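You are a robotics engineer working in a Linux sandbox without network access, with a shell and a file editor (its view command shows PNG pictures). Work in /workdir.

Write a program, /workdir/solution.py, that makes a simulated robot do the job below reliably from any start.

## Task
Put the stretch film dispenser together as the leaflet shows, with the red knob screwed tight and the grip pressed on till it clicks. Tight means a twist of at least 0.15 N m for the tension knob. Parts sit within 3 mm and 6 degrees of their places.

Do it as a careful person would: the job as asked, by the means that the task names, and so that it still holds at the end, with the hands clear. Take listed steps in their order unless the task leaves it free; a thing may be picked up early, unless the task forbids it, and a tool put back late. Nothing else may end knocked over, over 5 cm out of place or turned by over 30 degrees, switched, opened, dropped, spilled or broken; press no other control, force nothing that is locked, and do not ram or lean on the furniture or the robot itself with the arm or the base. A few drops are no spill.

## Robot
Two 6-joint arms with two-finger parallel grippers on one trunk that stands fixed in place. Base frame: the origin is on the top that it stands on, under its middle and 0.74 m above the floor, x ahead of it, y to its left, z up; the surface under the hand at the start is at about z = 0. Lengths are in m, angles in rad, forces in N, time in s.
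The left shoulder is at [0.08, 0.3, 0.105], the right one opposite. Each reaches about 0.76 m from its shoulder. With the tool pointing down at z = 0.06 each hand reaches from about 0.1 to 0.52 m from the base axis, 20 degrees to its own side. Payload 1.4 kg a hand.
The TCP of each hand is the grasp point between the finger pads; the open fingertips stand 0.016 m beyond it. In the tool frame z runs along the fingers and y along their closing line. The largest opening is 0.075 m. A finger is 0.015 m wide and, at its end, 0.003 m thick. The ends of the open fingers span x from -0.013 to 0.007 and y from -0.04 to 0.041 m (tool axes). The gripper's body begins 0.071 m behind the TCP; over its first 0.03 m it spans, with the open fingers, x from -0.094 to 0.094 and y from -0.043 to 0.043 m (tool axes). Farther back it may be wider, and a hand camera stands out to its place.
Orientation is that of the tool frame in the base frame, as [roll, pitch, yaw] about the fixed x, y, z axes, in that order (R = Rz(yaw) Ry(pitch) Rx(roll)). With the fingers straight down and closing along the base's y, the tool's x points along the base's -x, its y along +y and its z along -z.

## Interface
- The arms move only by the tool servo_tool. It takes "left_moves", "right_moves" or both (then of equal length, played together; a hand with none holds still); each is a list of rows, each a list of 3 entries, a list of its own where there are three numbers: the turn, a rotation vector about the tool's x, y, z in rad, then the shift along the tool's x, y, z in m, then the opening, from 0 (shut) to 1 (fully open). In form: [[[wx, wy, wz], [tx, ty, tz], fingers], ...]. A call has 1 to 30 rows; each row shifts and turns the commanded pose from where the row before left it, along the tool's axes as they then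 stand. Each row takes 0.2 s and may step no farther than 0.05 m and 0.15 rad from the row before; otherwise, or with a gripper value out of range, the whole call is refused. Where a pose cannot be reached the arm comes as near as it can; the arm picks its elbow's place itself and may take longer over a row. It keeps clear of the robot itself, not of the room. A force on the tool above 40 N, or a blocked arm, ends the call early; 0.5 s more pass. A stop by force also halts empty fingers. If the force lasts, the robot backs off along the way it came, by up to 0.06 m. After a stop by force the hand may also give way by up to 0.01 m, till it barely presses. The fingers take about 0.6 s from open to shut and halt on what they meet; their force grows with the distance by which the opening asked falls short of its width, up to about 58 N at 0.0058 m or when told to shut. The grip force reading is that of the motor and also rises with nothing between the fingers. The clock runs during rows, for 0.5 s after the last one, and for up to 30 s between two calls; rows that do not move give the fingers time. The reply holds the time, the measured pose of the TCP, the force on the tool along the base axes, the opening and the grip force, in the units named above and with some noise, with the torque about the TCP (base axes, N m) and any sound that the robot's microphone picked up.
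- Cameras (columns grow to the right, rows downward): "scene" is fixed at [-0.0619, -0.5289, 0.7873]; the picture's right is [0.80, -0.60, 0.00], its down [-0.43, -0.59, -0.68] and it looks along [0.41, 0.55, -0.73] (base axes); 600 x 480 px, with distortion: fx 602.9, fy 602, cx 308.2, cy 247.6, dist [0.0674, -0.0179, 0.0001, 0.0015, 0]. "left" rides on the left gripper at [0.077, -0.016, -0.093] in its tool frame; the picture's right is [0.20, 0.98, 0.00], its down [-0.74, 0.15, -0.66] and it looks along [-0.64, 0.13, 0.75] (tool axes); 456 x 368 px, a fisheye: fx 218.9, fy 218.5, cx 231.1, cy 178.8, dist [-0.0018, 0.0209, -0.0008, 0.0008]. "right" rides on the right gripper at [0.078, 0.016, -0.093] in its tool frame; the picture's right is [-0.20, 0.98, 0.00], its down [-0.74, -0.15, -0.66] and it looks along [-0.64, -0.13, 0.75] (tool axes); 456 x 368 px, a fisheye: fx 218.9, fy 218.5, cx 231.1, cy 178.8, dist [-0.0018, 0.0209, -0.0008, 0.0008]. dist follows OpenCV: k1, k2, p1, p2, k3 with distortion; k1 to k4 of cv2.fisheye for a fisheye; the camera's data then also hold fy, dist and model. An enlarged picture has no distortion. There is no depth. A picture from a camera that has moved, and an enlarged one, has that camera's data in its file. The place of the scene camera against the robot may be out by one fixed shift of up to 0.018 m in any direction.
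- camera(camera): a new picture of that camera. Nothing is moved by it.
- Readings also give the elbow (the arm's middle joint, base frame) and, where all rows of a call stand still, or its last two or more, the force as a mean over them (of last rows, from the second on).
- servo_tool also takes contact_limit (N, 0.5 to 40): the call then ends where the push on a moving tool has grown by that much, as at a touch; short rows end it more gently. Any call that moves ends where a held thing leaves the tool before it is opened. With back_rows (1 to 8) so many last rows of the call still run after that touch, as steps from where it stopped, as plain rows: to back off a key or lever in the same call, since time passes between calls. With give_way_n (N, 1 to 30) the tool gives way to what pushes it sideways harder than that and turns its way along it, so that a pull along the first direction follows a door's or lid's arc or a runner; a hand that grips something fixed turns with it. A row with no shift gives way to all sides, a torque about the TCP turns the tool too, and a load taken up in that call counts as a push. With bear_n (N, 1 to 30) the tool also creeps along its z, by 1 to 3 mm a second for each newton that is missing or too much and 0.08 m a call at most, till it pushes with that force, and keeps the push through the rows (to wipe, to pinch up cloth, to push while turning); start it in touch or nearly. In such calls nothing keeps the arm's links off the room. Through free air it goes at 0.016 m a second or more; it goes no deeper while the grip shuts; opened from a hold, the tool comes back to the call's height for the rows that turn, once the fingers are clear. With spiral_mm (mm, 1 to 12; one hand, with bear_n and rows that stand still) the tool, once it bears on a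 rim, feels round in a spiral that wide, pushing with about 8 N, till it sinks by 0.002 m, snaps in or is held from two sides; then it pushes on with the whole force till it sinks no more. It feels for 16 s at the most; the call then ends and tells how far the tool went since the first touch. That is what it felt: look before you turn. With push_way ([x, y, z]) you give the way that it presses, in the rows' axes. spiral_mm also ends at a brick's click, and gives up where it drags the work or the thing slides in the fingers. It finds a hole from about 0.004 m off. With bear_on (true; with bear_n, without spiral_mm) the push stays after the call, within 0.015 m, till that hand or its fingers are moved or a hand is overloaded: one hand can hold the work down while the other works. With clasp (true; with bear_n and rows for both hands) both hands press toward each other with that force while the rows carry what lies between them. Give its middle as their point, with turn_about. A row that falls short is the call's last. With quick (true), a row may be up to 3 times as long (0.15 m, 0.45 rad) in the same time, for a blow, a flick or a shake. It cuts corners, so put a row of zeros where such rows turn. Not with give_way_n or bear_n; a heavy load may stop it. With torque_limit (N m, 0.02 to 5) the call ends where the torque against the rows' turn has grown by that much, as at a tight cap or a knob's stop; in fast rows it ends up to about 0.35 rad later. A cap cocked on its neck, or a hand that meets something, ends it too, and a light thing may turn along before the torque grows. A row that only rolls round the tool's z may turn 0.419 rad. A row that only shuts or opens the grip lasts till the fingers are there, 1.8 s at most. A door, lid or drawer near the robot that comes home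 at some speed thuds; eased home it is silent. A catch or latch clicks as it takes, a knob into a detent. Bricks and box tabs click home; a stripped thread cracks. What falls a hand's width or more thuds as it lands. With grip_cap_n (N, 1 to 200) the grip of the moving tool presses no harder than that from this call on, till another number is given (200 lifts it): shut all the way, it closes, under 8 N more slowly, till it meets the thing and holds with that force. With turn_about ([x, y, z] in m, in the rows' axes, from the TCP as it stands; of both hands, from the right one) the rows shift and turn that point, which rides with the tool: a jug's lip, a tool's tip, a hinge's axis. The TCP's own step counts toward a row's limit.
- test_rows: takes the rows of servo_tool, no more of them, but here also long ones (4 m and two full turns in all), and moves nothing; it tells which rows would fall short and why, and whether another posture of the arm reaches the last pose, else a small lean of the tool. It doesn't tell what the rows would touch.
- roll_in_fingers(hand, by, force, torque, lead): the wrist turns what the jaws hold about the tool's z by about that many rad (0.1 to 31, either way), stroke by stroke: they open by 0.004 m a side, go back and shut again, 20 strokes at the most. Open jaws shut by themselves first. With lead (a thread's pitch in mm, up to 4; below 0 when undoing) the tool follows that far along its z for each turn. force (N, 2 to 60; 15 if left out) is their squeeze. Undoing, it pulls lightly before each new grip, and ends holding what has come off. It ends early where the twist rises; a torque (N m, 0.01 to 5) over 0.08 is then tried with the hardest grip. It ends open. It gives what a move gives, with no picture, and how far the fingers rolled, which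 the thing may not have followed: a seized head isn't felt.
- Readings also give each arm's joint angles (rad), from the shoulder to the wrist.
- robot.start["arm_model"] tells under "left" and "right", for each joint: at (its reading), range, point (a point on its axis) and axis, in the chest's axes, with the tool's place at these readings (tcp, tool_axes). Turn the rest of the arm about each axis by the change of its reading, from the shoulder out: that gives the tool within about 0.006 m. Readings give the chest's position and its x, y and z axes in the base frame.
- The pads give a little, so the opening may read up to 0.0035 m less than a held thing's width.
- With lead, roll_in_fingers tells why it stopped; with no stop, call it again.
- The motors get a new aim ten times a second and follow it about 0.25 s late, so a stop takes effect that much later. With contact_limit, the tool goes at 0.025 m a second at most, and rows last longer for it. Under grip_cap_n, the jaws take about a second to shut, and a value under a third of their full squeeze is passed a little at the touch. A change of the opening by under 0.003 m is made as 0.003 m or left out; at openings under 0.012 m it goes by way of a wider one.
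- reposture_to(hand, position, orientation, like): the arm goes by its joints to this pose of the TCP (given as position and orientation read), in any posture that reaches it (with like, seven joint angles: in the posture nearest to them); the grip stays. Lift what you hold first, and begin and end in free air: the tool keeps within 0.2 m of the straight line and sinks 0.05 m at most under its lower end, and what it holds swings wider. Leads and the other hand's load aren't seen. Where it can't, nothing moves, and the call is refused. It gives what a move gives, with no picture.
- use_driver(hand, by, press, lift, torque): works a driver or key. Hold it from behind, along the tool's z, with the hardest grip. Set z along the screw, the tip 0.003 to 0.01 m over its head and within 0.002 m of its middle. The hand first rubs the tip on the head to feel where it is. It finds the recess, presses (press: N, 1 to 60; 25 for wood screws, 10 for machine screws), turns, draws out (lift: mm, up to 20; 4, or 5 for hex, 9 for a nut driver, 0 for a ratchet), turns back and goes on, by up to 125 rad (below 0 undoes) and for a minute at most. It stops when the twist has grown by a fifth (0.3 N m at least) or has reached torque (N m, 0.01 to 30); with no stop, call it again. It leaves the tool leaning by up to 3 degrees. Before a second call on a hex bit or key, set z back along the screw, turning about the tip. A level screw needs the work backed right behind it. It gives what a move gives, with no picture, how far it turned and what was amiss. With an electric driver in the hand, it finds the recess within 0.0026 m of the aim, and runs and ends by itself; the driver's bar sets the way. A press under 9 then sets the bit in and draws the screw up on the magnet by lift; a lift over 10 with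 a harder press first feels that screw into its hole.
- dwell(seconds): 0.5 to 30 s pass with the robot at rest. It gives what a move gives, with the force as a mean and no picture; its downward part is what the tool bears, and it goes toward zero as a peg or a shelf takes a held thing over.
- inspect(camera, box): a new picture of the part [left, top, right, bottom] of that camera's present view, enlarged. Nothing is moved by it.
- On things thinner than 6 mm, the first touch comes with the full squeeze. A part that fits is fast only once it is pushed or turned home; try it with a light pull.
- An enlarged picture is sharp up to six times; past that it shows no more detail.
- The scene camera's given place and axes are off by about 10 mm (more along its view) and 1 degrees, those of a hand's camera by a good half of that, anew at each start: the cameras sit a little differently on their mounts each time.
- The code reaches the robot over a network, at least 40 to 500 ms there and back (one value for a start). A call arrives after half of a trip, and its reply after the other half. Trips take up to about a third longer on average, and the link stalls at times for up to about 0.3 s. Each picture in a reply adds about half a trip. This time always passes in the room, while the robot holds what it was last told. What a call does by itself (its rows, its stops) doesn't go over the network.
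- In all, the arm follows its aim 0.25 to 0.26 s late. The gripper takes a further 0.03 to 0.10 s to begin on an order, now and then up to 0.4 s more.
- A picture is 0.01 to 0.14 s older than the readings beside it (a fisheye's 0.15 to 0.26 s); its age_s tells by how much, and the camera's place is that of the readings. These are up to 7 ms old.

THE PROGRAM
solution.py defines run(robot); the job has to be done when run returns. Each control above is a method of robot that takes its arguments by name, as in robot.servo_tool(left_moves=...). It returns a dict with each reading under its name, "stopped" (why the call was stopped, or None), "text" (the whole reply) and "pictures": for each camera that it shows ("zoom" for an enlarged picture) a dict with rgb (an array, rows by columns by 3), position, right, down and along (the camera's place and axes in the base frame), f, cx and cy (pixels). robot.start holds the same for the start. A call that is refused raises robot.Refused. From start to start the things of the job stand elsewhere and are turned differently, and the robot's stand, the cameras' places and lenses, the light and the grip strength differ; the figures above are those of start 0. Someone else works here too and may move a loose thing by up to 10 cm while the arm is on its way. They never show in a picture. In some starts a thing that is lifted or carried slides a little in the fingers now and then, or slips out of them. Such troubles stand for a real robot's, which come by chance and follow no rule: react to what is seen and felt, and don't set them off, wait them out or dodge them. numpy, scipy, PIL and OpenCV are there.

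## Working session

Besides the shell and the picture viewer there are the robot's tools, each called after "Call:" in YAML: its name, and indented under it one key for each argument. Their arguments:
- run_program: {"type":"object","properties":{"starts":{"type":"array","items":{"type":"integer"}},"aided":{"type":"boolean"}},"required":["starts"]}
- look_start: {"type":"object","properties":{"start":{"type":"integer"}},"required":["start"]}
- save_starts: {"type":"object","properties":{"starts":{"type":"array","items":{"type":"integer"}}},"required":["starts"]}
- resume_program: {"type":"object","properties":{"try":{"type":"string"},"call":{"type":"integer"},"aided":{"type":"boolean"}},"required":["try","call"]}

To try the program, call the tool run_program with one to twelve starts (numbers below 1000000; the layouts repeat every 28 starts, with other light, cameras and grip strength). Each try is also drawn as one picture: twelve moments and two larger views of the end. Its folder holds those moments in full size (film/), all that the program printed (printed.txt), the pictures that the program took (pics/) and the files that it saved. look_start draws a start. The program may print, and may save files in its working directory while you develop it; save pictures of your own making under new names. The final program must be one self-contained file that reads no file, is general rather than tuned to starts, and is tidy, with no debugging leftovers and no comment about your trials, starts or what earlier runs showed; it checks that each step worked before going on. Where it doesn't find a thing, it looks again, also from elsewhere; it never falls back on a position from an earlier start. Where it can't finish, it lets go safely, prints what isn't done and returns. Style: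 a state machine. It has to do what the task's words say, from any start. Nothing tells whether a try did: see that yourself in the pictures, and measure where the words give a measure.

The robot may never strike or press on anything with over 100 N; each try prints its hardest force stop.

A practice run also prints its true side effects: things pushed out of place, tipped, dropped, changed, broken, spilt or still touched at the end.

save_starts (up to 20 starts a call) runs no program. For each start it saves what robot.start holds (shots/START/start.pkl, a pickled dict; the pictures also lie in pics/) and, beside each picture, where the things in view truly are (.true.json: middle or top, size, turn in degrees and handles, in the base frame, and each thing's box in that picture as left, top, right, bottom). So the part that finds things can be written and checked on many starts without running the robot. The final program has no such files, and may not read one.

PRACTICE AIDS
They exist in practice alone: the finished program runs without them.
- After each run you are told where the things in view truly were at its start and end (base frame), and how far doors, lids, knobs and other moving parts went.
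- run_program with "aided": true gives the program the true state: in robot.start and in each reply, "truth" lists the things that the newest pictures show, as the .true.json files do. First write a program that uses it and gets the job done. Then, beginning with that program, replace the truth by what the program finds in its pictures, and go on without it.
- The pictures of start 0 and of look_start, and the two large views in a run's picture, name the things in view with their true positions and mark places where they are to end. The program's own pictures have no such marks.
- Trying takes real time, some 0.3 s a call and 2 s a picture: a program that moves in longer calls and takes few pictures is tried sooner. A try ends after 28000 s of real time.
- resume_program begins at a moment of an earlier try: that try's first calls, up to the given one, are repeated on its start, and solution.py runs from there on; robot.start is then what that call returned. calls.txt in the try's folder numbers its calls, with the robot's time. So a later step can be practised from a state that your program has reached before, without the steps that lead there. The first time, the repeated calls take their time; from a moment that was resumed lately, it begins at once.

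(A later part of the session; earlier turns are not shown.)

```bash
cd /workdir && cat src/c_vision.py
```

```text
# ---------------------------------------------------------------- pictures

class View:
    """One picture with its lens. Points are in the camera's axes."""

    def __init__(self, data):
        self.rgb = data["rgb"]
        self.size = np.array(self.rgb.shape[1::-1])
        axes = np.array([data["right"], data["down"], data["along"]]).T
        self.given = pose(data["position"], Rotation.from_matrix(axes).as_matrix())
        self.f = np.array([data["f"], data.get("fy", data["f"])])
        self.centre = np.array([data["cx"], data["cy"]])
        self.dist = np.array(data.get("dist", np.zeros(5)), float)
        self.fisheye = data.get("model") == "fisheye"
        self.smooth = cv2.GaussianBlur(self.rgb.astype(np.float32), (0, 0), 0.8) + 12
        self.log = np.log(self.smooth)
        self.light = self.log.mean(axis=2)
        chroma = self.log @ CHROMA.T
        grey = (norm(chroma) < 0.2) & (self.light > 3.8) & (self.light < 5.4)
        self.chroma = chroma - (np.median(chroma[grey], axis=0) if grey.sum() > 100 else 0)

    def project(self, P):
        k = self.dist
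        if self.fisheye:
            r = norm(P[:, :2]) + 1e-12
            t = np.arctan2(r, P[:, 2])
            t = t * (1 + k[0] * t ** 2 + k[1] * t ** 4 + k[2] * t ** 6 + k[3] * t ** 8)
            return P[:, :2] * (t / r)[:, None] * self.f + self.centre
        x, y = (P[:, :2] / np.maximum(P[:, 2:], 0.003)).T
        r2 = np.minimum(x * x + y * y, 2.0)
        g = 1 + k[0] * r2 + k[1] * r2 ** 2 + k[4] * r2 ** 3
        return np.c_[x * g + 2 * k[2] * x * y + k[3] * (r2 + 2 * x * x),
                     y * g + k[2] * (r2 + 2 * y * y) + 2 * k[3] * x * y] * self.f + self.centre

    def rays(self, uv):
        K = np.array([[self.f[0], 0, self.centre[0]], [0, self.f[1], self.centre[1]], [0, 0, 1]])
        undo = cv2.fisheye.undistortPoints if self.fisheye else cv2.undistortPoints
        xy = undo(np.asarray(uv, float).reshape(-1, 1, 2), K, self.dist).reshape(-1, 2)
        return unit(np.c_[xy, np.ones(len(xy))])

    def shows(self, uv, margin=3):
        return ((uv > margin) & (uv < self.size - 1 - margin)).all(axis=1)

    def mask(self, bodies, grow=0):
        """The pixels that these convex bodies fill."""
        out = np.zeros(self.light.shape, np.uint8)
        for body in bodies:
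            if body[:, 2].max() > 0.01:
                uv = self.project(body)
                cv2.fillConvexPoly(out, np.round(np.clip(uv[hull(uv)], -2e4, 2e4) * 8).astype(np.int32), 1, shift=3)
        return cv2.dilate(out, np.ones((2 * grow + 1,) * 2, np.uint8)) > 0

    def strength(self, tone):
        """How strongly each pixel has this tone."""
        if tone == "dark":
            return np.where(norm(self.chroma) < 0.2, -self.light, -9)
        hue, spread = HUES[tone]
        off = wrap(np.arctan2(self.chroma[..., 1], self.chroma[..., 0]) - hue * DEG)
        return norm(self.chroma) * (np.abs(off) < spread * DEG)


def hull(uv):
    return cv2.convexHull(uv.astype(np.float32), returnPoints=False)[:, 0]


def within(polygon, points, margin):
    side = np.roll(polygon, -1, axis=0) - polygon
    out = unit(np.c_[side[:, 1], -side[:, 0]])
    return (points @ out.T - (out * polygon).sum(axis=1)).max(axis=1) < margin


def bodies_of(shape, T):
    return [apply(T, body) for _, body in shape]


def outline(view, shape, T, hidden):
    """Points along the visible outline of a shape: (tone, shape points, pixels, outward normals) a body.

    Bodies of one tone merge, later bodies cover earlier ones, and one without a tone only covers."""
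    placed = bodies_of(shape, T)
    flat = [view.project(P) for P in placed]
    hulls = [hull(uv) for uv in flat]
    found = []
    for k, ((tone, body), P, uv, a) in enumerate(zip(shape, placed, flat, hulls)):
        if tone is None or len(a) < 3:
            continue
        b = np.roll(a, -1)
        side = uv[b] - uv[a]
        ends = np.r_[0, np.cumsum(norm(side))]
        s = np.arange(2, ends[-1], max(4, ends[-1] / 3000))
        i = np.searchsorted(ends, s) - 1
        t = ((s - ends[i]) / (ends[i + 1] - ends[i]))[:, None]
        pixels = uv[a[i]] + side[i] * t
        t = t * P[a[i], 2:] / (t * P[a[i], 2:] + (1 - t) * P[b[i], 2:])
        points = body[a[i]] * (1 - t) + body[b[i]] * t
        keep = view.shows(pixels) & (apply(T, points)[:, 2] > 0.02)
        keep[keep] = ~hidden[tuple(pixels[keep].astype(int).T[::-1])]
        for j, (other, _) in enumerate(shape):
            if j != k and (j > k or other == tone) and keep.any() and len(hulls[j]) > 2:
                keep[keep] = ~within(flat[j][hulls[j]], pixels[keep], -0.3 if other == tone else 3)
        if keep.any():
            found.append((tone, points[keep], pixels[keep], unit(np.c_[side[i, 1], -side[i, 0]])[keep]))
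    return found


def find_edges(view, tone, pixels, normals, reach):
    """How far along each normal the edge of a thing of this tone lies, and how clear it is (0 to 1)."""
    s = np.arange(-reach - 4, reach + 4.1, 0.5)
    along = np.c_[-normals[:, 1], normals[:, 0]]
    grids = [((pixels + along * a)[:, None] + normals[:, None] * s[:, None]).astype(np.float32) for a in (-1.5, 0, 1.5)]
    colour = np.mean([cv2.remap(view.smooth, g[..., 0], g[..., 1], cv2.INTER_LINEAR, borderMode=cv2.BORDER_REPLICATE)
                      for g in grids], axis=0)
    drop = np.log(np.roll(colour, 2, axis=1) / np.roll(colour, -2, axis=1)) / 2
    if tone == "steel":
        score = 0.5 * norm(drop)
    elif tone == "dark":
        score = -drop.mean(axis=2)
    else:
        score = drop @ (level(HUES[tone][0] * DEG)[:2] @ CHROMA)
    if tone == "green":
        score = np.maximum(score, 0.15 * norm(drop))
    peak = (score > np.roll(score, 1, axis=1)) & (score >= np.roll(score, -1, axis=1)) & (np.abs(s) <= reach)
    best = np.argmax(np.minimum(score, 0.04 + 0.25 * score) * peak * np.exp(-0.8 * (s / reach) ** 2), axis=1)
    rows = np.arange(len(pixels))
    clear = np.clip((score[rows, best] - 0.008) / 0.022, 0, 1) * peak[rows, best]
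    near = np.clip(best[:, None] + np.arange(-5, 6), 0, len(s) - 1)
    patch = colour[rows[:, None], near]
    slope = np.maximum((np.diff(patch, axis=1) * unit(patch[:, -1] - patch[:, 0])[:, None]).sum(axis=2), 0) ** 2
    return s[best] + slope @ np.arange(-2.25, 2.3, 0.5) / (slope.sum(axis=1) + 1e-9), clear


class Fit:
    """A shape's pose T in the camera's axes, found by laying its outline on the edges in the views.

    leeway holds how far it may be from `expected` along and about its own axes; cover holds bodies in front of it.
    support is the share of the visible outline that lies on edges."""

    def __init__(self, views, shape, expected, leeway, cover=(), start=None, reach=0.02):
        self.T = expected if start is None else start
        self.support, self.shares, self.points = 0.0, {}, 0
        hidden = [view.mask(cover, 2 + int(0.006 * view.f[0])) for view in views]
        x = untwist(inv(expected) @ self.T)
        for share in (1, 0.7, 0.5, 0.3, 0.2, 0.1, 0, 0):
            rows = []
            for view, mask in zip(views, hidden):
                span = int(max(3, reach * share * view.f[0]))
                for tone, points, pixels, normals in outline(view, shape, self.T, mask):
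                    off, clear = find_edges(view, tone, pixels, normals, span)
                    flat = [view.project(apply(expected @ twist(x + d), points)) for d in np.r_[np.eye(6), np.zeros((1, 6))] * 1e-6]
                    slopes = np.array([((uv - flat[6]) * normals).sum(axis=1) for uv in flat[:6]]).T * 1e6
                    rows.append((slopes, off, clear, np.full(len(off), max(0.9, span / 4)), np.full(len(off), tone)))
            if sum(len(row[1]) for row in rows) < 12:
                return
            J, off, clear, width, tones = (np.concatenate(column) for column in zip(*rows))
            step, stiff = np.zeros(6), np.diag(1 / np.square(leeway))
            for slack in (3, 2, 1.5, 1, 1, 1):
                weight = clear / (1 + ((off - J @ step) / (width * slack)) ** 2) ** 2 / 4
                self.information = J.T @ (J * weight[:, None]) + stiff
                step = np.linalg.solve(self.information, J.T @ (weight * off) - stiff @ x)
            x = x + step
            self.T = expected @ twist(x)
        on_edge = (np.abs(off - J @ step) < 1.5) & (clear > 0.3)
        self.support, self.points = on_edge.mean(), int(on_edge.sum())
        self.shares = {tone: on_edge[tones == tone].mean() for tone in set(tones)}


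def slide_onto(view, shape, tone, T, cover, reach):
    """Turn a pose about the camera, by up to reach, to where the shape's bodies of this tone best cover it."""
    inner = view.mask(bodies_of([part for part in shape if part[0] == tone], T))
    if not inner.any():
        return T
    value, hidden = view.strength(tone), view.mask(cover)
    if tone == "dark":
        value = np.clip((value - np.percentile(value[~hidden], 40) - 0.3) * 5, -1, 1)
    else:
        value = np.clip((value - 0.22) * 8, -1, 1)
    value[hidden] = 0
    rim = cv2.dilate(inner.astype(np.uint8), np.ones((17, 17), np.uint8)) > 0
    r = int(reach * view.f[0]) + 1
    match = cv2.matchTemplate(np.pad(value.astype(np.float32), r), (2.0 * inner - rim).astype(np.float32), cv2.TM_CCORR)
    shift = np.array(np.unravel_index(match.argmax(), match.shape))[::-1] - r
    middle = np.argwhere(inner).mean(axis=0)[::-1]
    return pose(R=swing(*view.rays([middle, middle + shift]))) @ T


def patches(view, tone, hidden):
    """Connected patches of a tone, cut at several strengths, as masks."""
    value = view.strength(tone)
    cuts = np.arange(-4.9, -3.2, 0.13) if tone == "dark" else (0.14, 0.22, 0.32, 0.48)
    for cut in cuts:
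        mask = cv2.morphologyEx(((value > cut) & ~hidden).astype(np.uint8), cv2.MORPH_OPEN, np.ones((2, 2), np.uint8))
        for contour in cv2.findContours(mask, cv2.RETR_EXTERNAL, cv2.CHAIN_APPROX_NONE)[0]:
            if 25 < cv2.contourArea(contour) < 0.6 * mask.size:
                yield cv2.drawContours(np.zeros_like(mask), [contour], -1, 1, -1) > 0
```

```bash
cd /workdir && cat src/d_arm.py src/e_room.py
```

```text
# ---------------------------------------------------------------- the arms

class Setback(Exception):
    """A step did not work."""


class Chain:
    """An arm's kinematics. Its fourth reading is the third joint; the third reading never moves."""

    JOINTS = [0, 1, 3, 4, 5, 6]

    def __init__(self, start, side):
        model, chest = start["arm_model"][side], np.array(start["chest position"])
        self.at = np.array(model["at"])[self.JOINTS]
        self.range = np.array(model["range"])[self.JOINTS]
        self.points = np.array(model["point"])[self.JOINTS] + chest
        self.axes = unit(np.array(model["axis"])[self.JOINTS])
        self.tool = pose(model["tcp"] + chest, Rotation.from_matrix(np.array(model["tool_axes"]).T).as_matrix())
        self.wrist = self.points[5] + self.axes[5] * ((self.points[4] - self.points[5]) @ self.axes[5])
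        self.wrist_in_tool = apply(inv(self.tool), self.wrist)

    def forward(self, q):
        T = np.eye(4)
        for point, axis, angle in zip(self.points, self.axes, q - self.at):
            T = T @ turn_about(point, rot(axis * angle))
        return T @ self.tool

    def inverse(self, T):
        P, A, across = self.points, self.axes, self.axes[1]
        wrist = apply(T, self.wrist_in_tool)
        swivel = angle_about(A[0], self.wrist - P[0], wrist - P[0])
        back = rot(-A[0] * swivel)
        wrist, turn = P[0] + back @ (wrist - P[0]), back @ T[:3, :3] @ self.tool[:3, :3].T
        pitch = angle_about(across, A[5], turn @ A[5])
        span = wrist - rot(across * pitch) @ (self.wrist - P[3]) - P[1]
        upper, fore = P[2] - P[1], P[3] - P[2]
        a, b, c = norm([upper, fore, span])
        if not abs(a - b) < c < a + b:
            return None
        elbow = np.arccos((c * c - a * a - b * b) / (2 * a * b)) - angle_about(across, upper, fore)
        shoulder = angle_about(across, upper + rot(across * elbow) @ fore, span)
        turn = rot(-across * pitch) @ turn
        sideways = angle_about(A[4], A[5], turn @ A[5])
        roll = angle_about(A[5], across, rot(-A[4] * sideways) @ turn @ across)
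        middle = self.range.mean(axis=1)
        return middle + wrap(self.at + [swivel, shoulder, elbow, pitch - shoulder - elbow, sideways, roll] - middle)


def straight(start, goal, step=0.02, turn=0.08):
    w, d = rotvec(inv(start) @ goal), goal[:3, 3] - start[:3, 3]
    n = int(max(norm(d) / step, norm(w) / turn)) + 1
    return [pose(start[:3, 3] + d * t, start[:3, :3] @ rot(w * t)) for t in np.arange(1, n + 1) / n]


def raised(T, by):
    return pose(Z * by) @ T


class Arm:
    """One arm with its camera. Poses are true ones: the joints' offsets are allowed for."""

    def __init__(self, robot, readings, side):
        self.robot, self.readings, self.side = robot, readings, side
        self.chain = Chain(robot.start, side)
        self.base = self.chain.points[0]
        self.outward = np.sign(self.base[1])
        self.offsets = np.zeros(6)
        self.lens = View(robot.start["pictures"][side])
        self.given_mount = self.mount = inv(self.read_pose) @ self.lens.given
        self.opening = FULL_OPENING
        self.load, self.held = None, None
        self.aim = np.eye(4)
        self.sounds = []

    def read(self, name):
        return np.array(self.readings[f"{self.side}_{name}"])

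    @property
    def read_pose(self):
        return pose(self.read("position"), Rotation.from_euler("xyz", self.read("orientation")).as_matrix())

    @property
    def width(self):
        return float(self.read("grip_width"))

    @property
    def tool(self):
        return self.chain.forward(self.chain.inverse(self.read_pose) + self.offsets)

    @property
    def load_shape(self):
        """The held part's shape; the rubber grip is flattened between the fingers."""
        across, squash = self.held[1, :3], 0.07 * (self.load is GRIP)
        return moved(self.load.shape, pose(R=np.eye(3) - squash * np.outer(across, across)))

    def joints(self, T):
        q = self.chain.inverse(T)
        return None if q is None else q - self.offsets

    def slack(self, T):
        """How far the joints stay from their ends at this pose."""
        q = self.joints(T)
        return -1.0 if q is None else min((q - self.chain.range[:, 0]).min(), (self.chain.range[:, 1] - q).min())

    def bearing(self, point):
        return heading(point - self.base)

    def arc(self, start, goal):
        """The poses along an even move of the joints."""
        a, b = self.chain.inverse(start), self.chain.inverse(goal)
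        n = int(np.abs(b - a) @ [16, 14, 12, 10, 8, 8] * 0.6) + 1
        while True:
            path = [start] + [self.chain.forward(a + (b - a) * t) for t in np.arange(1, n + 1) / n]
            steps = np.array([untwist(inv(p) @ q) for p, q in zip(path, path[1:])])
            excess = max(norm(steps[:, :3]).max() / 0.032, norm(steps[:, 3:]).max() / 0.13)
            if excess <= 1:
                return path[1:]
            n = int(n * excess) + 1

    def play(self, rows, **limits):
        """Run rows; tells whether they all ran."""
        for first in range(0, len(rows), 30):
            batch = rows[first:first + 30]
            reply = self.robot.servo_tool(**{self.side + "_moves": batch}, **limits)
            self.readings.update(reply)
            self.sounds.append(str(reply.get("heard")))
            for turn, shift, _ in batch:
                self.aim = self.aim @ pose(shift, rot(turn))
            if self.load and self.width < self.load.width - 0.012:
                kind, self.load = self.load, None
                raise Setback(f"the {kind.name} is not in the hand")
            if reply["stopped"] or "out of reach" in reply["text"]:
                return False
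        return True

    def row(self, step=np.eye(4)):
        return [list(rotvec(step)), list(step[:3, 3]), 0.0 if self.load else self.opening / FULL_OPENING]

    def follow(self, path, rest=0, **limits):
        """Take the tool through these poses, and rest for some rows."""
        joints = [self.joints(T) for T in path]
        if any(q is None for q in joints):
            raise Setback("a pose is out of reach")
        poses = [self.read_pose]
        for q in joints:
            poses += straight(poses[-1], self.chain.forward(q), 0.045, 0.145)
        return self.play([self.row(inv(a) @ b) for a, b in zip(poses, poses[1:])] + [self.row()] * rest, **limits)

    def line(self, goal, step=0.02, rest=0, **limits):
        return self.follow(straight(self.tool, goal, step), rest, **limits)

    def retrace(self, aim, rise):
        """Take back the rows since the arm had this aim, and so its push, and rise a little more."""
        aims = [self.aim] + straight(self.aim, aim @ pose(self.tool[2, :3] * rise), 0.01)
        self.play([self.row(inv(a) @ b) for a, b in zip(aims, aims[1:])] + [self.row()])

    def wiggle(self, radius):
        """Go once round a small level circle and back to its middle."""
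        ring = [np.zeros(3)] + [radius * level(a) for a in np.arange(9) * np.pi / 4] + [np.zeros(3)]
        self.play([self.row(pose((b - a) @ self.tool[:3, :3])) for a, b in zip(ring, ring[1:])])

    def come_down(self, goal):
        """Lower the fingertips to a pose, nudging them against the arm's friction; backs off if they meet something."""
        aim = self.aim
        self.line(raised(goal, 0.003), 0.008)
        for _ in range(3):
            if 0.0008 < norm(apply(self.tool, TIP) - apply(goal, TIP)) < 0.012:
                self.line(goal, rest=1)
        if apply(self.tool, TIP)[2] > apply(goal, TIP)[2] + 0.003:
            self.retrace(aim, 0.005)
            raise Setback(f"something is in the way of the {self.side} fingers")

    def open(self, opening):
        self.load, self.opening = None, opening
        self.play([self.row()] * 2)

    def shut(self, kind, squeeze):
        self.load = kind
        self.play([self.row()] * 3, grip_cap_n=squeeze)

    def pause(self):
        self.readings.update(self.robot.dwell(seconds=0.5))

    def look(self, points=None, margin=0.0):
        """A picture, enlarged round these points if any are given; None if they are out of view."""
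        if points is None:
            data = self.robot.camera(camera=self.side)["pictures"][self.side]
        else:
            near = apply(inv(self.tool @ self.mount), points)
            uv, grow = self.lens.project(near), 4 + margin * self.lens.f[0] / norm(near.mean(axis=0))
            low, high = np.maximum(uv.min(axis=0) - grow, 0), np.minimum(uv.max(axis=0) + grow, self.lens.size)
            if (high - low).min() < 16:
                return None
            data = self.robot.inspect(camera=self.side, box=[int(v) for v in np.r_[low, high]])["pictures"]["zoom"]
        view = View(data)
        view.joints = self.chain.inverse(self.read_pose)
        view.tool = self.chain.forward(view.joints + self.offsets)
        view.camera = view.tool @ self.mount
        view.fingers = bodies_of(finger_shape(self.width), inv(self.mount))
        return view


# ---------------------------------------------------------------- room to move

def distance(points, solid):
    """From points to an upright rounded block (x, half length, half width, rounding, bottom, top)."""
    x, length, width, rounding, low, high = solid
    side = np.hypot(np.maximum(np.abs(points[:, 0] - x) - length, 0), np.maximum(np.abs(points[:, 1]) - width, 0)) - rounding
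    up = np.maximum(low - points[:, 2], points[:, 2] - high)
    return (np.hypot(np.maximum(side, 0), np.maximum(up, 0)) + np.minimum(np.maximum(side, up), 0)).min()


class Room:
    """Where the things are, and the ways for a hand between them."""

    def __init__(self):
        self.loose = {}
        self.fitted = []
        self.frame = None
        self.floor = BOARD + SPINDLE_TOP

    def things(self):
        """Each known thing with its pose."""
        known = dict(self.loose)
        if self.frame is not None:
            known.update({kind: self.frame @ seat_of(kind) for kind in self.fitted})
            known[FRAME] = self.frame
        return known

    def gap(self, points, skip=()):
        """The least distance from points to the things, and to the tub and the leaflet behind the board."""
        gaps = [1.0]
        for kind, T in self.things().items():
            if kind not in skip:
                local = apply(inv(T), points)
                gaps += [distance(local, solid) for solid in kind.solids]
        if self.frame is not None:
            ahead, aside, z = self.frame[0, 3] + 0.177 - points[:, 0], points[:, 1] - self.frame[1, 3], points[:, 2]
            gaps += [np.max([ahead + 0.005, aside + 0.29, z - 0.08], axis=0).min(),
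                     np.max([0.94 * (ahead + 0.36 * z), -0.26 - aside, z - 0.27], axis=0).min()]
        return min(gaps)

    def clearance(self, arm, T, opening, skip=(), flying=False, load=None):
        """How clear the hand is at a pose; below zero if it collides or is out of reach.

        Only while flying do the fingers and the load have to keep off the board."""
        slack = arm.slack(T)
        if slack < 0:
            return -1.0
        body = apply(T, HAND_POINTS)
        points = apply(T, np.vstack([HAND_POINTS, finger_points(round(opening, 3))] + ([] if load is None else [load])))
        own_base = distance(points - arm.base * [1, 1, 0], (0, 0, 0, 0.07, 0, 0.16))
        gaps = [self.gap(points, skip), own_base, slack - 0.07, (points if flying else body)[:, 2].min() - self.floor]
        if self.frame is not None:
            rods = apply(inv(T) @ self.frame, ROD_POINTS[:, :3])
            gaps += [(norm(rods - np.clip(rods, *block)) - ROD_POINTS[:, 3]).min() for block in HAND_BLOCKS]
        return min(gaps)

    def flight(self, arm, T):
        if arm.load is None:
            return self.clearance(arm, T, arm.opening, flying=True)
        return self.clearance(arm, T, arm.load.width, flying=True, load=apply(arm.held, arm.load.corners[::6]))

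    def route(self, arm, goal):
        """The freest way to a pose, over the things where that is needed, and by how much it is less free than wished."""
        start, best = arm.tool, (None, 1.0)
        for height, squared in [(h, False) for h in np.r_[0, np.arange(0.08, 0.33, 0.04)]] + [(h, True) for h in (0.16, 0.2, 0.24, 0.28)]:
            up = self.aloft(arm, start, height) if not squared else self.aloft(arm, self.squared(arm, start), height)
            over = self.aloft(arm, self.squared(arm, goal) if squared else goal, height)
            if up is None or over is None:
                continue
            join = arm.arc if squared else lambda a, b: [] if a is b else straight(a, b, 0.025)
            path = join(start, up) + arm.arc(up, over) + join(over, goal)
            gaps = np.array([self.flight(arm, T) for T in [start] + path])
            places = np.array([T[:3, 3] for T in [start] + path])
            wished = np.minimum(gaps[0] + 0.2 * norm(places - places[0]), gaps[-1] + 0.2 * norm(places - places[-1]))
            lack = (np.minimum(wished - 0.003, 0.025) - gaps).max()
            if lack < best[1] and (lack <= 0 or gaps[1:].min() > 0.001):
                best = (path, lack)
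            if lack <= 0:
                break
        return best

    def travel(self, arm, goal):
        path, _ = self.route(arm, goal)
        if path is None:
            raise Setback(f"there is no free way for the {arm.side} arm")
        if not arm.follow(path, rest=1):
            raise Setback(f"the {arm.side} arm was stopped on its way")

    @staticmethod
    def squared(arm, T):
        """The pose turned to face away from the arm's foot."""
        return turn_about(T[:3, 3], rot(Z * (arm.bearing(T[:3, 3]) - facing(T)))) @ T

    @staticmethod
    def aloft(arm, T, height):
        """The pose at this height at least, leaning as far as the arm needs."""
        if T[2, 3] >= height:
            return T if arm.slack(T) > -0.5 else None
        across = np.cross(level(arm.bearing(T[:3, 3])), Z)
        for lean in np.r_[0:50:5, -5:-35:-5] * DEG:
            higher = pose([T[0, 3], T[1, 3], height], rot(across * lean) @ T[:3, :3])
            if arm.slack(higher) > 0.12:
                return higher
        return None

    def vantages(self, arm, target, distances, tilts, sights, clear):
        """Free poses from which the camera sees a point; each sight is in degrees off the tool's z, toward the fingertips and aside."""
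        found = []
        for far, tilt, (ahead, aside), turn in product(distances, tilts, sights, range(-60, 61, 15)):
            R = tool_axes(arm.bearing(target) + turn * DEG, tilt * DEG)
            T = pose(target - R @ (far * rot(-Y * ahead * DEG) @ rot(X * aside * DEG) @ Z + arm.mount[:3, 3]), R)
            if arm.slack(T) > 0.15 and self.flight(arm, T) > clear:
                found.append(T)
        return found
```

```bash
cd /workdir && cat src/f_sight.py hooks.py
```

```text
# ---------------------------------------------------------------- finding things

def resting_poses(kind):
    """The ways in which a thing can rest on the board at the origin; a lying one has its z along x."""
    poses = [] if kind is GRIP else [pose(Z * BOARD)]
    if kind in (BLACK_PLUG, ORANGE_PLUG, KNOB):
        poses.append(pose(Z * (BOARD + kind.height), rot(X * np.pi)))
    if kind not in (FRAME, DISC, COLLAR):
        poses.append(pose([-kind.height / 2, 0, BOARD + kind.radius], rot(Y * (np.pi / 2 + 0.025 * (kind is GRIP)))))
    return poses


def lies(T):
    return abs(T[2, 2]) < 0.7


def on_level(view, pixels, z):
    """Where the rays through pixels meet a level plane."""
    rays = view.rays(pixels) @ view.camera[:3, :3].T
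    return view.camera[:3, 3] + rays * ((z - view.camera[2, 3]) / np.minimum(rays[:, 2:], -0.02))


def sightings(view, kind, cover):
    """Likely places of a thing in a wide picture, best first; each is a list of poses that it may have there."""
    hidden, to_camera, found = view.mask(cover, 2), inv(view.camera), []
    for patch in patches(view, kind.tone, hidden):
        pixels = np.argwhere(patch)[:, ::-1]
        for rest in resting_poses(kind):
            height = apply(rest, kind.middle)[2]
            ground = on_level(view, pixels[::1 + len(pixels) // 300], height)
            middle = np.median(ground, axis=0)
            if not (0.0 < middle[0] < 0.58 and abs(middle[1]) < 0.7):
                continue
            along = heading(np.linalg.eigh(np.cov(ground[:, :2].T))[1][:, 1])
            turns = (0, -0.3, 0.3, np.pi / 2) if kind is FRAME or lies(rest) else (0,)
            for turn in turns:
                T = pose(middle * [1, 1, 0], rot(Z * (along + turn))) @ rest
                drawn = view.mask(bodies_of(kind.shape, to_camera @ T)) & ~hidden
                overlap = (drawn & patch).sum() / (drawn | patch).sum()
                if overlap > 0.4:
                    found.append((overlap, T))
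    places = []
    for overlap, T in sorted(found, key=lambda pair: -pair[0]):
        place = next((p for p in places if norm((apply(T, kind.middle) - apply(p[0], kind.middle))[:2]) < 0.03), None)
        if place is None:
            places.append([T])
        elif all(abs(T[2, 2] - U[2, 2]) > 0.5 for U in place):
            place.append(T)
    return places[:4]


def stands_out(view, tone, bodies, cover):
    """Whether the picture has this tone where the bodies are, more than round them."""
    free = ~view.mask(cover, 3)
    inner = view.mask(bodies)
    rim = view.mask(bodies, 10) & ~inner & free
    if (inner & free).sum() < 200 or rim.sum() < 50:
        return False
    if tone == "dark":
        return np.percentile(view.light[rim], 65) - np.median(view.light[inner & free]) > 0.25
    return (view.strength(tone)[inner & free] > 0.15).mean() > 0.45


def match(view, shape, T, axes, leeway, cover, reach=0.025, slide=None):
    """Fit a shape that is expected at T; leeway is in `axes`. Gives the fit, with its pose as .pose."""
    local, expected = moved(shape, inv(axes) @ T), inv(view.camera) @ axes
    start = expected
    if slide:
        slid = slide_onto(view, local, shape[0][0], expected, cover, slide)[:3, 3]
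        up = expected[:3, 2]
        start = pose(slid * (expected[:3, 3] @ up) / (slid @ up), expected[:3, :3])
    fit = Fit([view], local, expected, leeway, cover, start, reach)
    fit.pose = view.camera @ fit.T @ inv(axes) @ T
    return fit


def match_resting(view, kind, poses, cover):
    """Fit a loose part that rests on the board or the table near one of these poses; None if it is not there."""
    best = (0.6, None)
    for T in poses:
        middle = apply(T, kind.middle)
        for turn in (0, np.pi) if lies(T) else (0, np.pi / 9, -np.pi / 9) if kind is KNOB else (0,):
            for slide in (0.2, None):
                fit = match(view, kind.shape, turn_about(middle, rot(Z * turn)) @ T, pose(middle),
                            [0.03, 0.03, 0.005, 0.015, 0.015, 0.3], cover, 0.04, slide)
                lowest = apply(fit.pose, kind.corners)[:, 2].min()
                merit = fit.support - ((lowest - np.clip(lowest, 0, BOARD)) / 0.03) ** 2 + 0.03 * T[2, 2]
                if merit > best[0] and fit.points > 40 and stands_out(view, kind.tone, bodies_of(kind.shape, inv(view.camera) @ fit.pose), cover):
                    best = (merit, fit)
    return best[1]


def fit_fingers(arm):
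    """Find how the camera truly sits against the fingers; tells whether that worked."""
    shape, tips = finger_shape(arm.width), box([0.004, -0.009], [-0.045, 0.045], [0.016, -0.01])
    view = arm.look(apply(arm.tool, tips), 0.008)
    local, expected, fits = moved(shape, pose(-TIP)), inv(arm.given_mount) @ pose(TIP), []
    for depth in (0, -0.007, 0.007, -0.014, 0.014):
        start = raised(expected, depth)
        start = pose(slide_onto(view, local, "dark", start, [], 0.12)[:3, 3], expected[:3, :3])
        fits.append(Fit([view], local, expected, [0.008] * 3 + [0.008] * 3, start=start, reach=0.03))
    best = max(fits, key=lambda fit: fit.support)
    if best.support > 0.7:
        arm.mount = arm.finger_mount = pose(TIP) @ inv(best.T)
    return best.support > 0.7


def calibrate(arms, sights, frame):
    """Set the joints' offsets so that all sights of the frame agree; gives its pose and the sights' misfits."""
    def unpack(x):
        mounts = [turn_about(TIP, rot(x[9 + 9 * k:12 + 9 * k])) @ arm.finger_mount for k, arm in enumerate(arms)]
        return pose([x[0], x[1], BOARD], rot(Z * x[2])), [x[3 + 9 * k:9 + 9 * k] for k in range(len(arms))], mounts

    def misfits(x):
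        T, offsets, mounts = unpack(x)
        return np.array([untwist(inv(T) @ arms[k].chain.forward(joints + offsets[k]) @ mounts[k] @ seen)
                         for k, joints, seen in sights]) / ([0.0015] * 3 + [0.006] * 3)

    spread = np.r_[[10] * 3, ([0.04] * 6 + [0.008] * 3) * len(arms)]
    x = np.r_[frame[:2, 3], heading(frame[:3, 0]), np.zeros(9 * len(arms))]
    x = least_squares(lambda x: np.r_[misfits(x).ravel(), x / spread], x, loss="soft_l1", f_scale=2, x_scale=0.01).x
    frame, offsets, mounts = unpack(x)
    for arm, offset, mount in zip(arms, offsets, mounts):
        arm.offsets, arm.mount = offset, mount
    return frame, norm(misfits(x))




# ======== dev hooks
import pickle, time, traceback, inspect as _insp
np.set_printoptions(precision=1, suppress=True, linewidth=170)
LOG = open('log.txt', 'w'); DUMP = []; N = [0]; TRUTH = {}
_print = print
def log(*a): _print(*a, file=LOG, flush=True)
def print(*a): log('!!', *a); _print(*a)
def mm(v): return np.round(np.asarray(v) * 1e3, 1)
def tilt_of(T): return np.round(np.degrees([T[0, 2], T[1, 2]]), 1)
class Rec:
    def __init__(s, robot):
        s._r = robot; s.start = robot.start; s.Refused = robot.Refused
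        for t in robot.start.get('truth', []): TRUTH[t['name']] = t
    def __getattr__(s, n):
        def f(**kw):
            r = getattr(s._r, n)(**kw); N[0] += 1
            for t in r.get('truth', []): TRUTH[t['name']] = t
            if n == 'servo_tool':
                for side in ('left', 'right'):
                    if side + '_moves' in kw:
                        rows = kw[side + '_moves']
                        extra = [l[:110] for l in r['text'].split('\n') if not l.startswith(('left', 'right', 'clock', 'chest', 'stop', 'head'))]
                        who = [fr.function for fr in _insp.stack()[1:7] if fr.function not in ('play', 'follow', 'run', 'w', 'f')][:2]
                        log(f" #{N[0]} {r['clock']}s {side[0]} {'<'.join(who)} n{len(rows)}", {k: v for k, v in kw.items() if 'moves' not in k} or '', mm(r[side + '_position']), 'F', r[side + '_wrist_force'], 'Tz', r[side + '_ft_torque'][2], 'w', r[side + '_grip_width'], r[side + '_grasp_force'], (r['stopped'] or '')[:80], extra or '')
            DUMP.append(dict(n=N[0], call=n, kw=kw, r={k: v for k, v in r.items() if k not in ('truth',)}))
            return r
        return f
def overlay(view, local, T, cover, name):
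    im = np.ascontiguousarray(view.rgb[:, :, ::-1]).copy()
    hid = view.mask(cover, 2 + int(0.006 * view.f[0]))
    for tone, P, uv, n in outline(view, local, T, hid):
        off, cl = find_edges(view, tone, uv, n, 3)
        for p, o, c in zip(uv, off, cl): cv2.circle(im, tuple((p * 4).astype(int)), 4, (0, 255, 0) if abs(o) < 1.5 and c > .3 else (0, 0, 255), -1, cv2.LINE_AA, 2)
    cv2.putText(im, name, (3, 14), 0, 0.5, (0, 255, 255), 1)
    return im
FITS = []; LAST = [None]
_Fi = Fit.__init__
def Fi(self, views, shape, expected, leeway, cover=(), start=None, reach=0.02):
    _Fi(self, views, shape, expected, leeway, cover, start, reach); FITS.append((self, views[0], shape, cover))
Fit.__init__ = Fi
def seen(owner, name, describe):
    old = owner[name] if isinstance(owner, dict) else getattr(owner, name)
    def w(*a, **k):
        del FITS[:]; out = old(*a, **k); good = out is not None and out is not False; LAST[0] = out
        if FITS:
            f, v, sh, cov = max(FITS, key=lambda q: q[0].support)
            tag = f'{N[0]:03d}_{name}'
            cv2.imwrite(tag + '.jpg', overlay(v, sh, f.T, cov, f'{tag} {f.support:.2f} {"ok" if good else "NO"}'))
            log(f'{tag}', 'ok' if good else 'NO', f'{f.support:.2f} n{f.points}', {str(t): round(float(s), 2) for t, s in f.shares.items()} if len(f.shares) > 1 else '', *describe(f, *a)); del FITS[:]
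        else: log(name, 'no view')
        return out
    if isinstance(owner, dict): owner[name] = w
    else: setattr(owner, name, w)
def vs_truth(kind, T):
    t = TRUTH.get(kind.name)
    return ('err', mm(apply(T, kind.middle if kind is not FRAME else Z * 0.078) - t['centre']), 'ttilt', t['tilt']) if t else ()
seen(globals(), 'fit_fingers', lambda f, arm: (arm.side, mm(untwist(inv(arm.given_mount) @ arm.mount)[:3]), np.degrees(untwist(inv(arm.given_mount) @ arm.mount)[3:])))
seen(Job, 'see_frame', lambda f, job, arm, T, *a: (arm.side, 'shift at tip', mm(apply(f.pose, [SPINDLE_X, 0, SPINDLE_TOP]) - apply(T, [SPINDLE_X, 0, SPINDLE_TOP])), 'tilt', tilt_of(f.pose), *vs_truth(FRAME, f.pose)))
seen(Job, 'see_rod', lambda f, job, arm: (arm.side, 'shift at tip', mm(apply(f.pose, [arm.load.rod_x, 0, arm.load.rod_top]) - apply(job.room.frame, [arm.load.rod_x, 0, arm.load.rod_top]))))
seen(Job, 'see_loose', lambda f, job, arm, kind, T: (arm.side, kind.name, mm(f.pose[:3, 3]), 'shift', mm(f.pose[:3, 3] - T[0][:3, 3]), 'up', round(f.pose[2,2],1), 'tilt', tilt_of(f.pose), *vs_truth(kind, f.pose)))
seen(Job, 'see_load', lambda f, job, arm: (arm.side, arm.load.name, 'held', mm(arm.held[:3, 3]), 'axis', np.degrees(np.arcsin(arm.held[:2, 2])), *vs_truth(arm.load, f.pose)))
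seen(Job, 'see_from_side', lambda f, job, arm, T: ('own', mm(T[:3, 3]), tilt_of(T), *(('side', mm(LAST[0][:3, 3]), tilt_of(LAST[0])) if LAST[0] is not None else ())))
seen(Job, 'see_fitted', lambda f, job, arm, kind: (arm.side, kind.name, LAST[0] and mm(LAST[0]), TRUTH.get(kind.name, {}).get('centre'), TRUTH.get(kind.name, {}).get('tilt')))
seen(Job, 'see_knob', lambda f, job, arm: (mm(apply(inv(job.room.frame), f.pose[:3, 3])), tilt_of(f.pose), *[TRUTH[KNOB.name][q] for q in ('centre', 'yaw', 'tilt')], 'frame', *[TRUTH[FRAME.name][q] for q in ('centre', 'yaw', 'tilt')]))
_si = Job.sight_in
def si(self, arm, *a):
    out = _si(self, arm, *a); T = inv(self.room.frame) @ arm.tool @ arm.held; t, f = TRUTH.get(arm.load.name), TRUTH.get(FRAME.name)
    log('   fused', mm(T[:3, 3]), tilt_of(T), 'middle', mm(apply(T, arm.load.middle)), *(('truly', mm(np.array(t['centre']) - f['centre'] + Z * 0.078), t['tilt']) if t else ())); return out
Job.sight_in = si
_cal = calibrate
def calibrate(arms, sights, frame):
    out = _cal(arms, sights, frame); log('calib', mm(out[0][:3, 3]), round(np.degrees(heading(out[0][:3, 0])), 1), out[1], *[np.degrees(a.offsets) for a in arms]); return out
_line = Arm.line
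def line(self, goal, *a, **k):
    out = _line(self, goal, *a, **k); T = self.tool; log('      miss', mm(T[:3, 3] - goal[:3, 3]), np.degrees(rotvec(T @ inv(goal))), *(('foot', mm(apply(inv(JOB[0].room.frame) @ T, self.held[:3, 3]))) if self.load and JOB[0].room.frame is not None else ())); return out
Arm.line = line
_wig = Arm.wiggle
def wig(self, r):
    _wig(self, r); log('      miss wiggle foot', mm(apply(inv(JOB[0].room.frame) @ self.tool, self.held[:3, 3])))
Arm.wiggle = wig
def state_hook(name):
    old = getattr(Job, name)
    def w(self):
        log(f'== {name}', getattr(self.kind, 'name', ''), getattr(self.arm, 'side', ''), f'call {N[0]} cpu {time.process_time():.0f}'); snapshot(self, name); return old(self)
    w.__name__ = name
    setattr(Job, name, w)
def snapshot(job, name):
    k = lambda x: None if x is None else x.name
    pickle.dump(dict(state=name, n=N[0], kind=k(job.kind), arm=getattr(job.arm, 'side', None), start={q: v for q, v in job.robot.start.items() if q != 'truth'} if N[0] == 0 else None,
        arms=[{**{q: v for q, v in vars(a).items() if q not in ('robot', 'readings', 'load', 'chain', 'lens')}, 'load': k(a.load)} for a in job.arms],
        room={**vars(job.room), 'loose': {q.name: v for q, v in job.room.loose.items()}, 'fitted': [q.name for q in job.room.fitted]},
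        job={q: v for q, v in vars(job).items() if isinstance(v, (int, float, bool, str, np.ndarray))}), SNAP); SNAP.flush()
SNAP = open('snap.pkl', 'wb'); JOB = []
for _n in STATES:
    if hasattr(Job, _n): state_hook(_n)
def run(robot):
    robot = Rec(robot)
    try:
        if RESUME:
            import base64, zlib
            first, S = pickle.loads(zlib.decompress(base64.b64decode(RESUME))); now = robot.start; robot.start = first
            job = Job(robot); JOB.append(job); K = {q.name: q for q in PARTS}; K[None] = None; N[0] = S['n']
            job.left.readings.update(now)
            for a, d in zip(job.arms, S['arms']): vars(a).update(d); a.load = K[d['load']]
            vars(job.room).update(S['room']); job.room.loose = {K[q]: v for q, v in S['room']['loose'].items()}; job.room.fitted = [K[q] for q in S['room']['fitted']]
            vars(job).update(S['job']); job.kind = K[S['kind']]; job.arm = S['arm'] and getattr(job, S['arm']); job.rise = getattr(job, S['state'])
        else:
            job = Job(robot); JOB.append(job)
        job.run()
    except Exception:
        log(traceback.format_exc()); _print(traceback.format_exc()[-200:])
    log('END calls', N[0], 'cpu', time.process_time())
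    pickle.dump(DUMP, open('dump.pkl', 'wb'))
```

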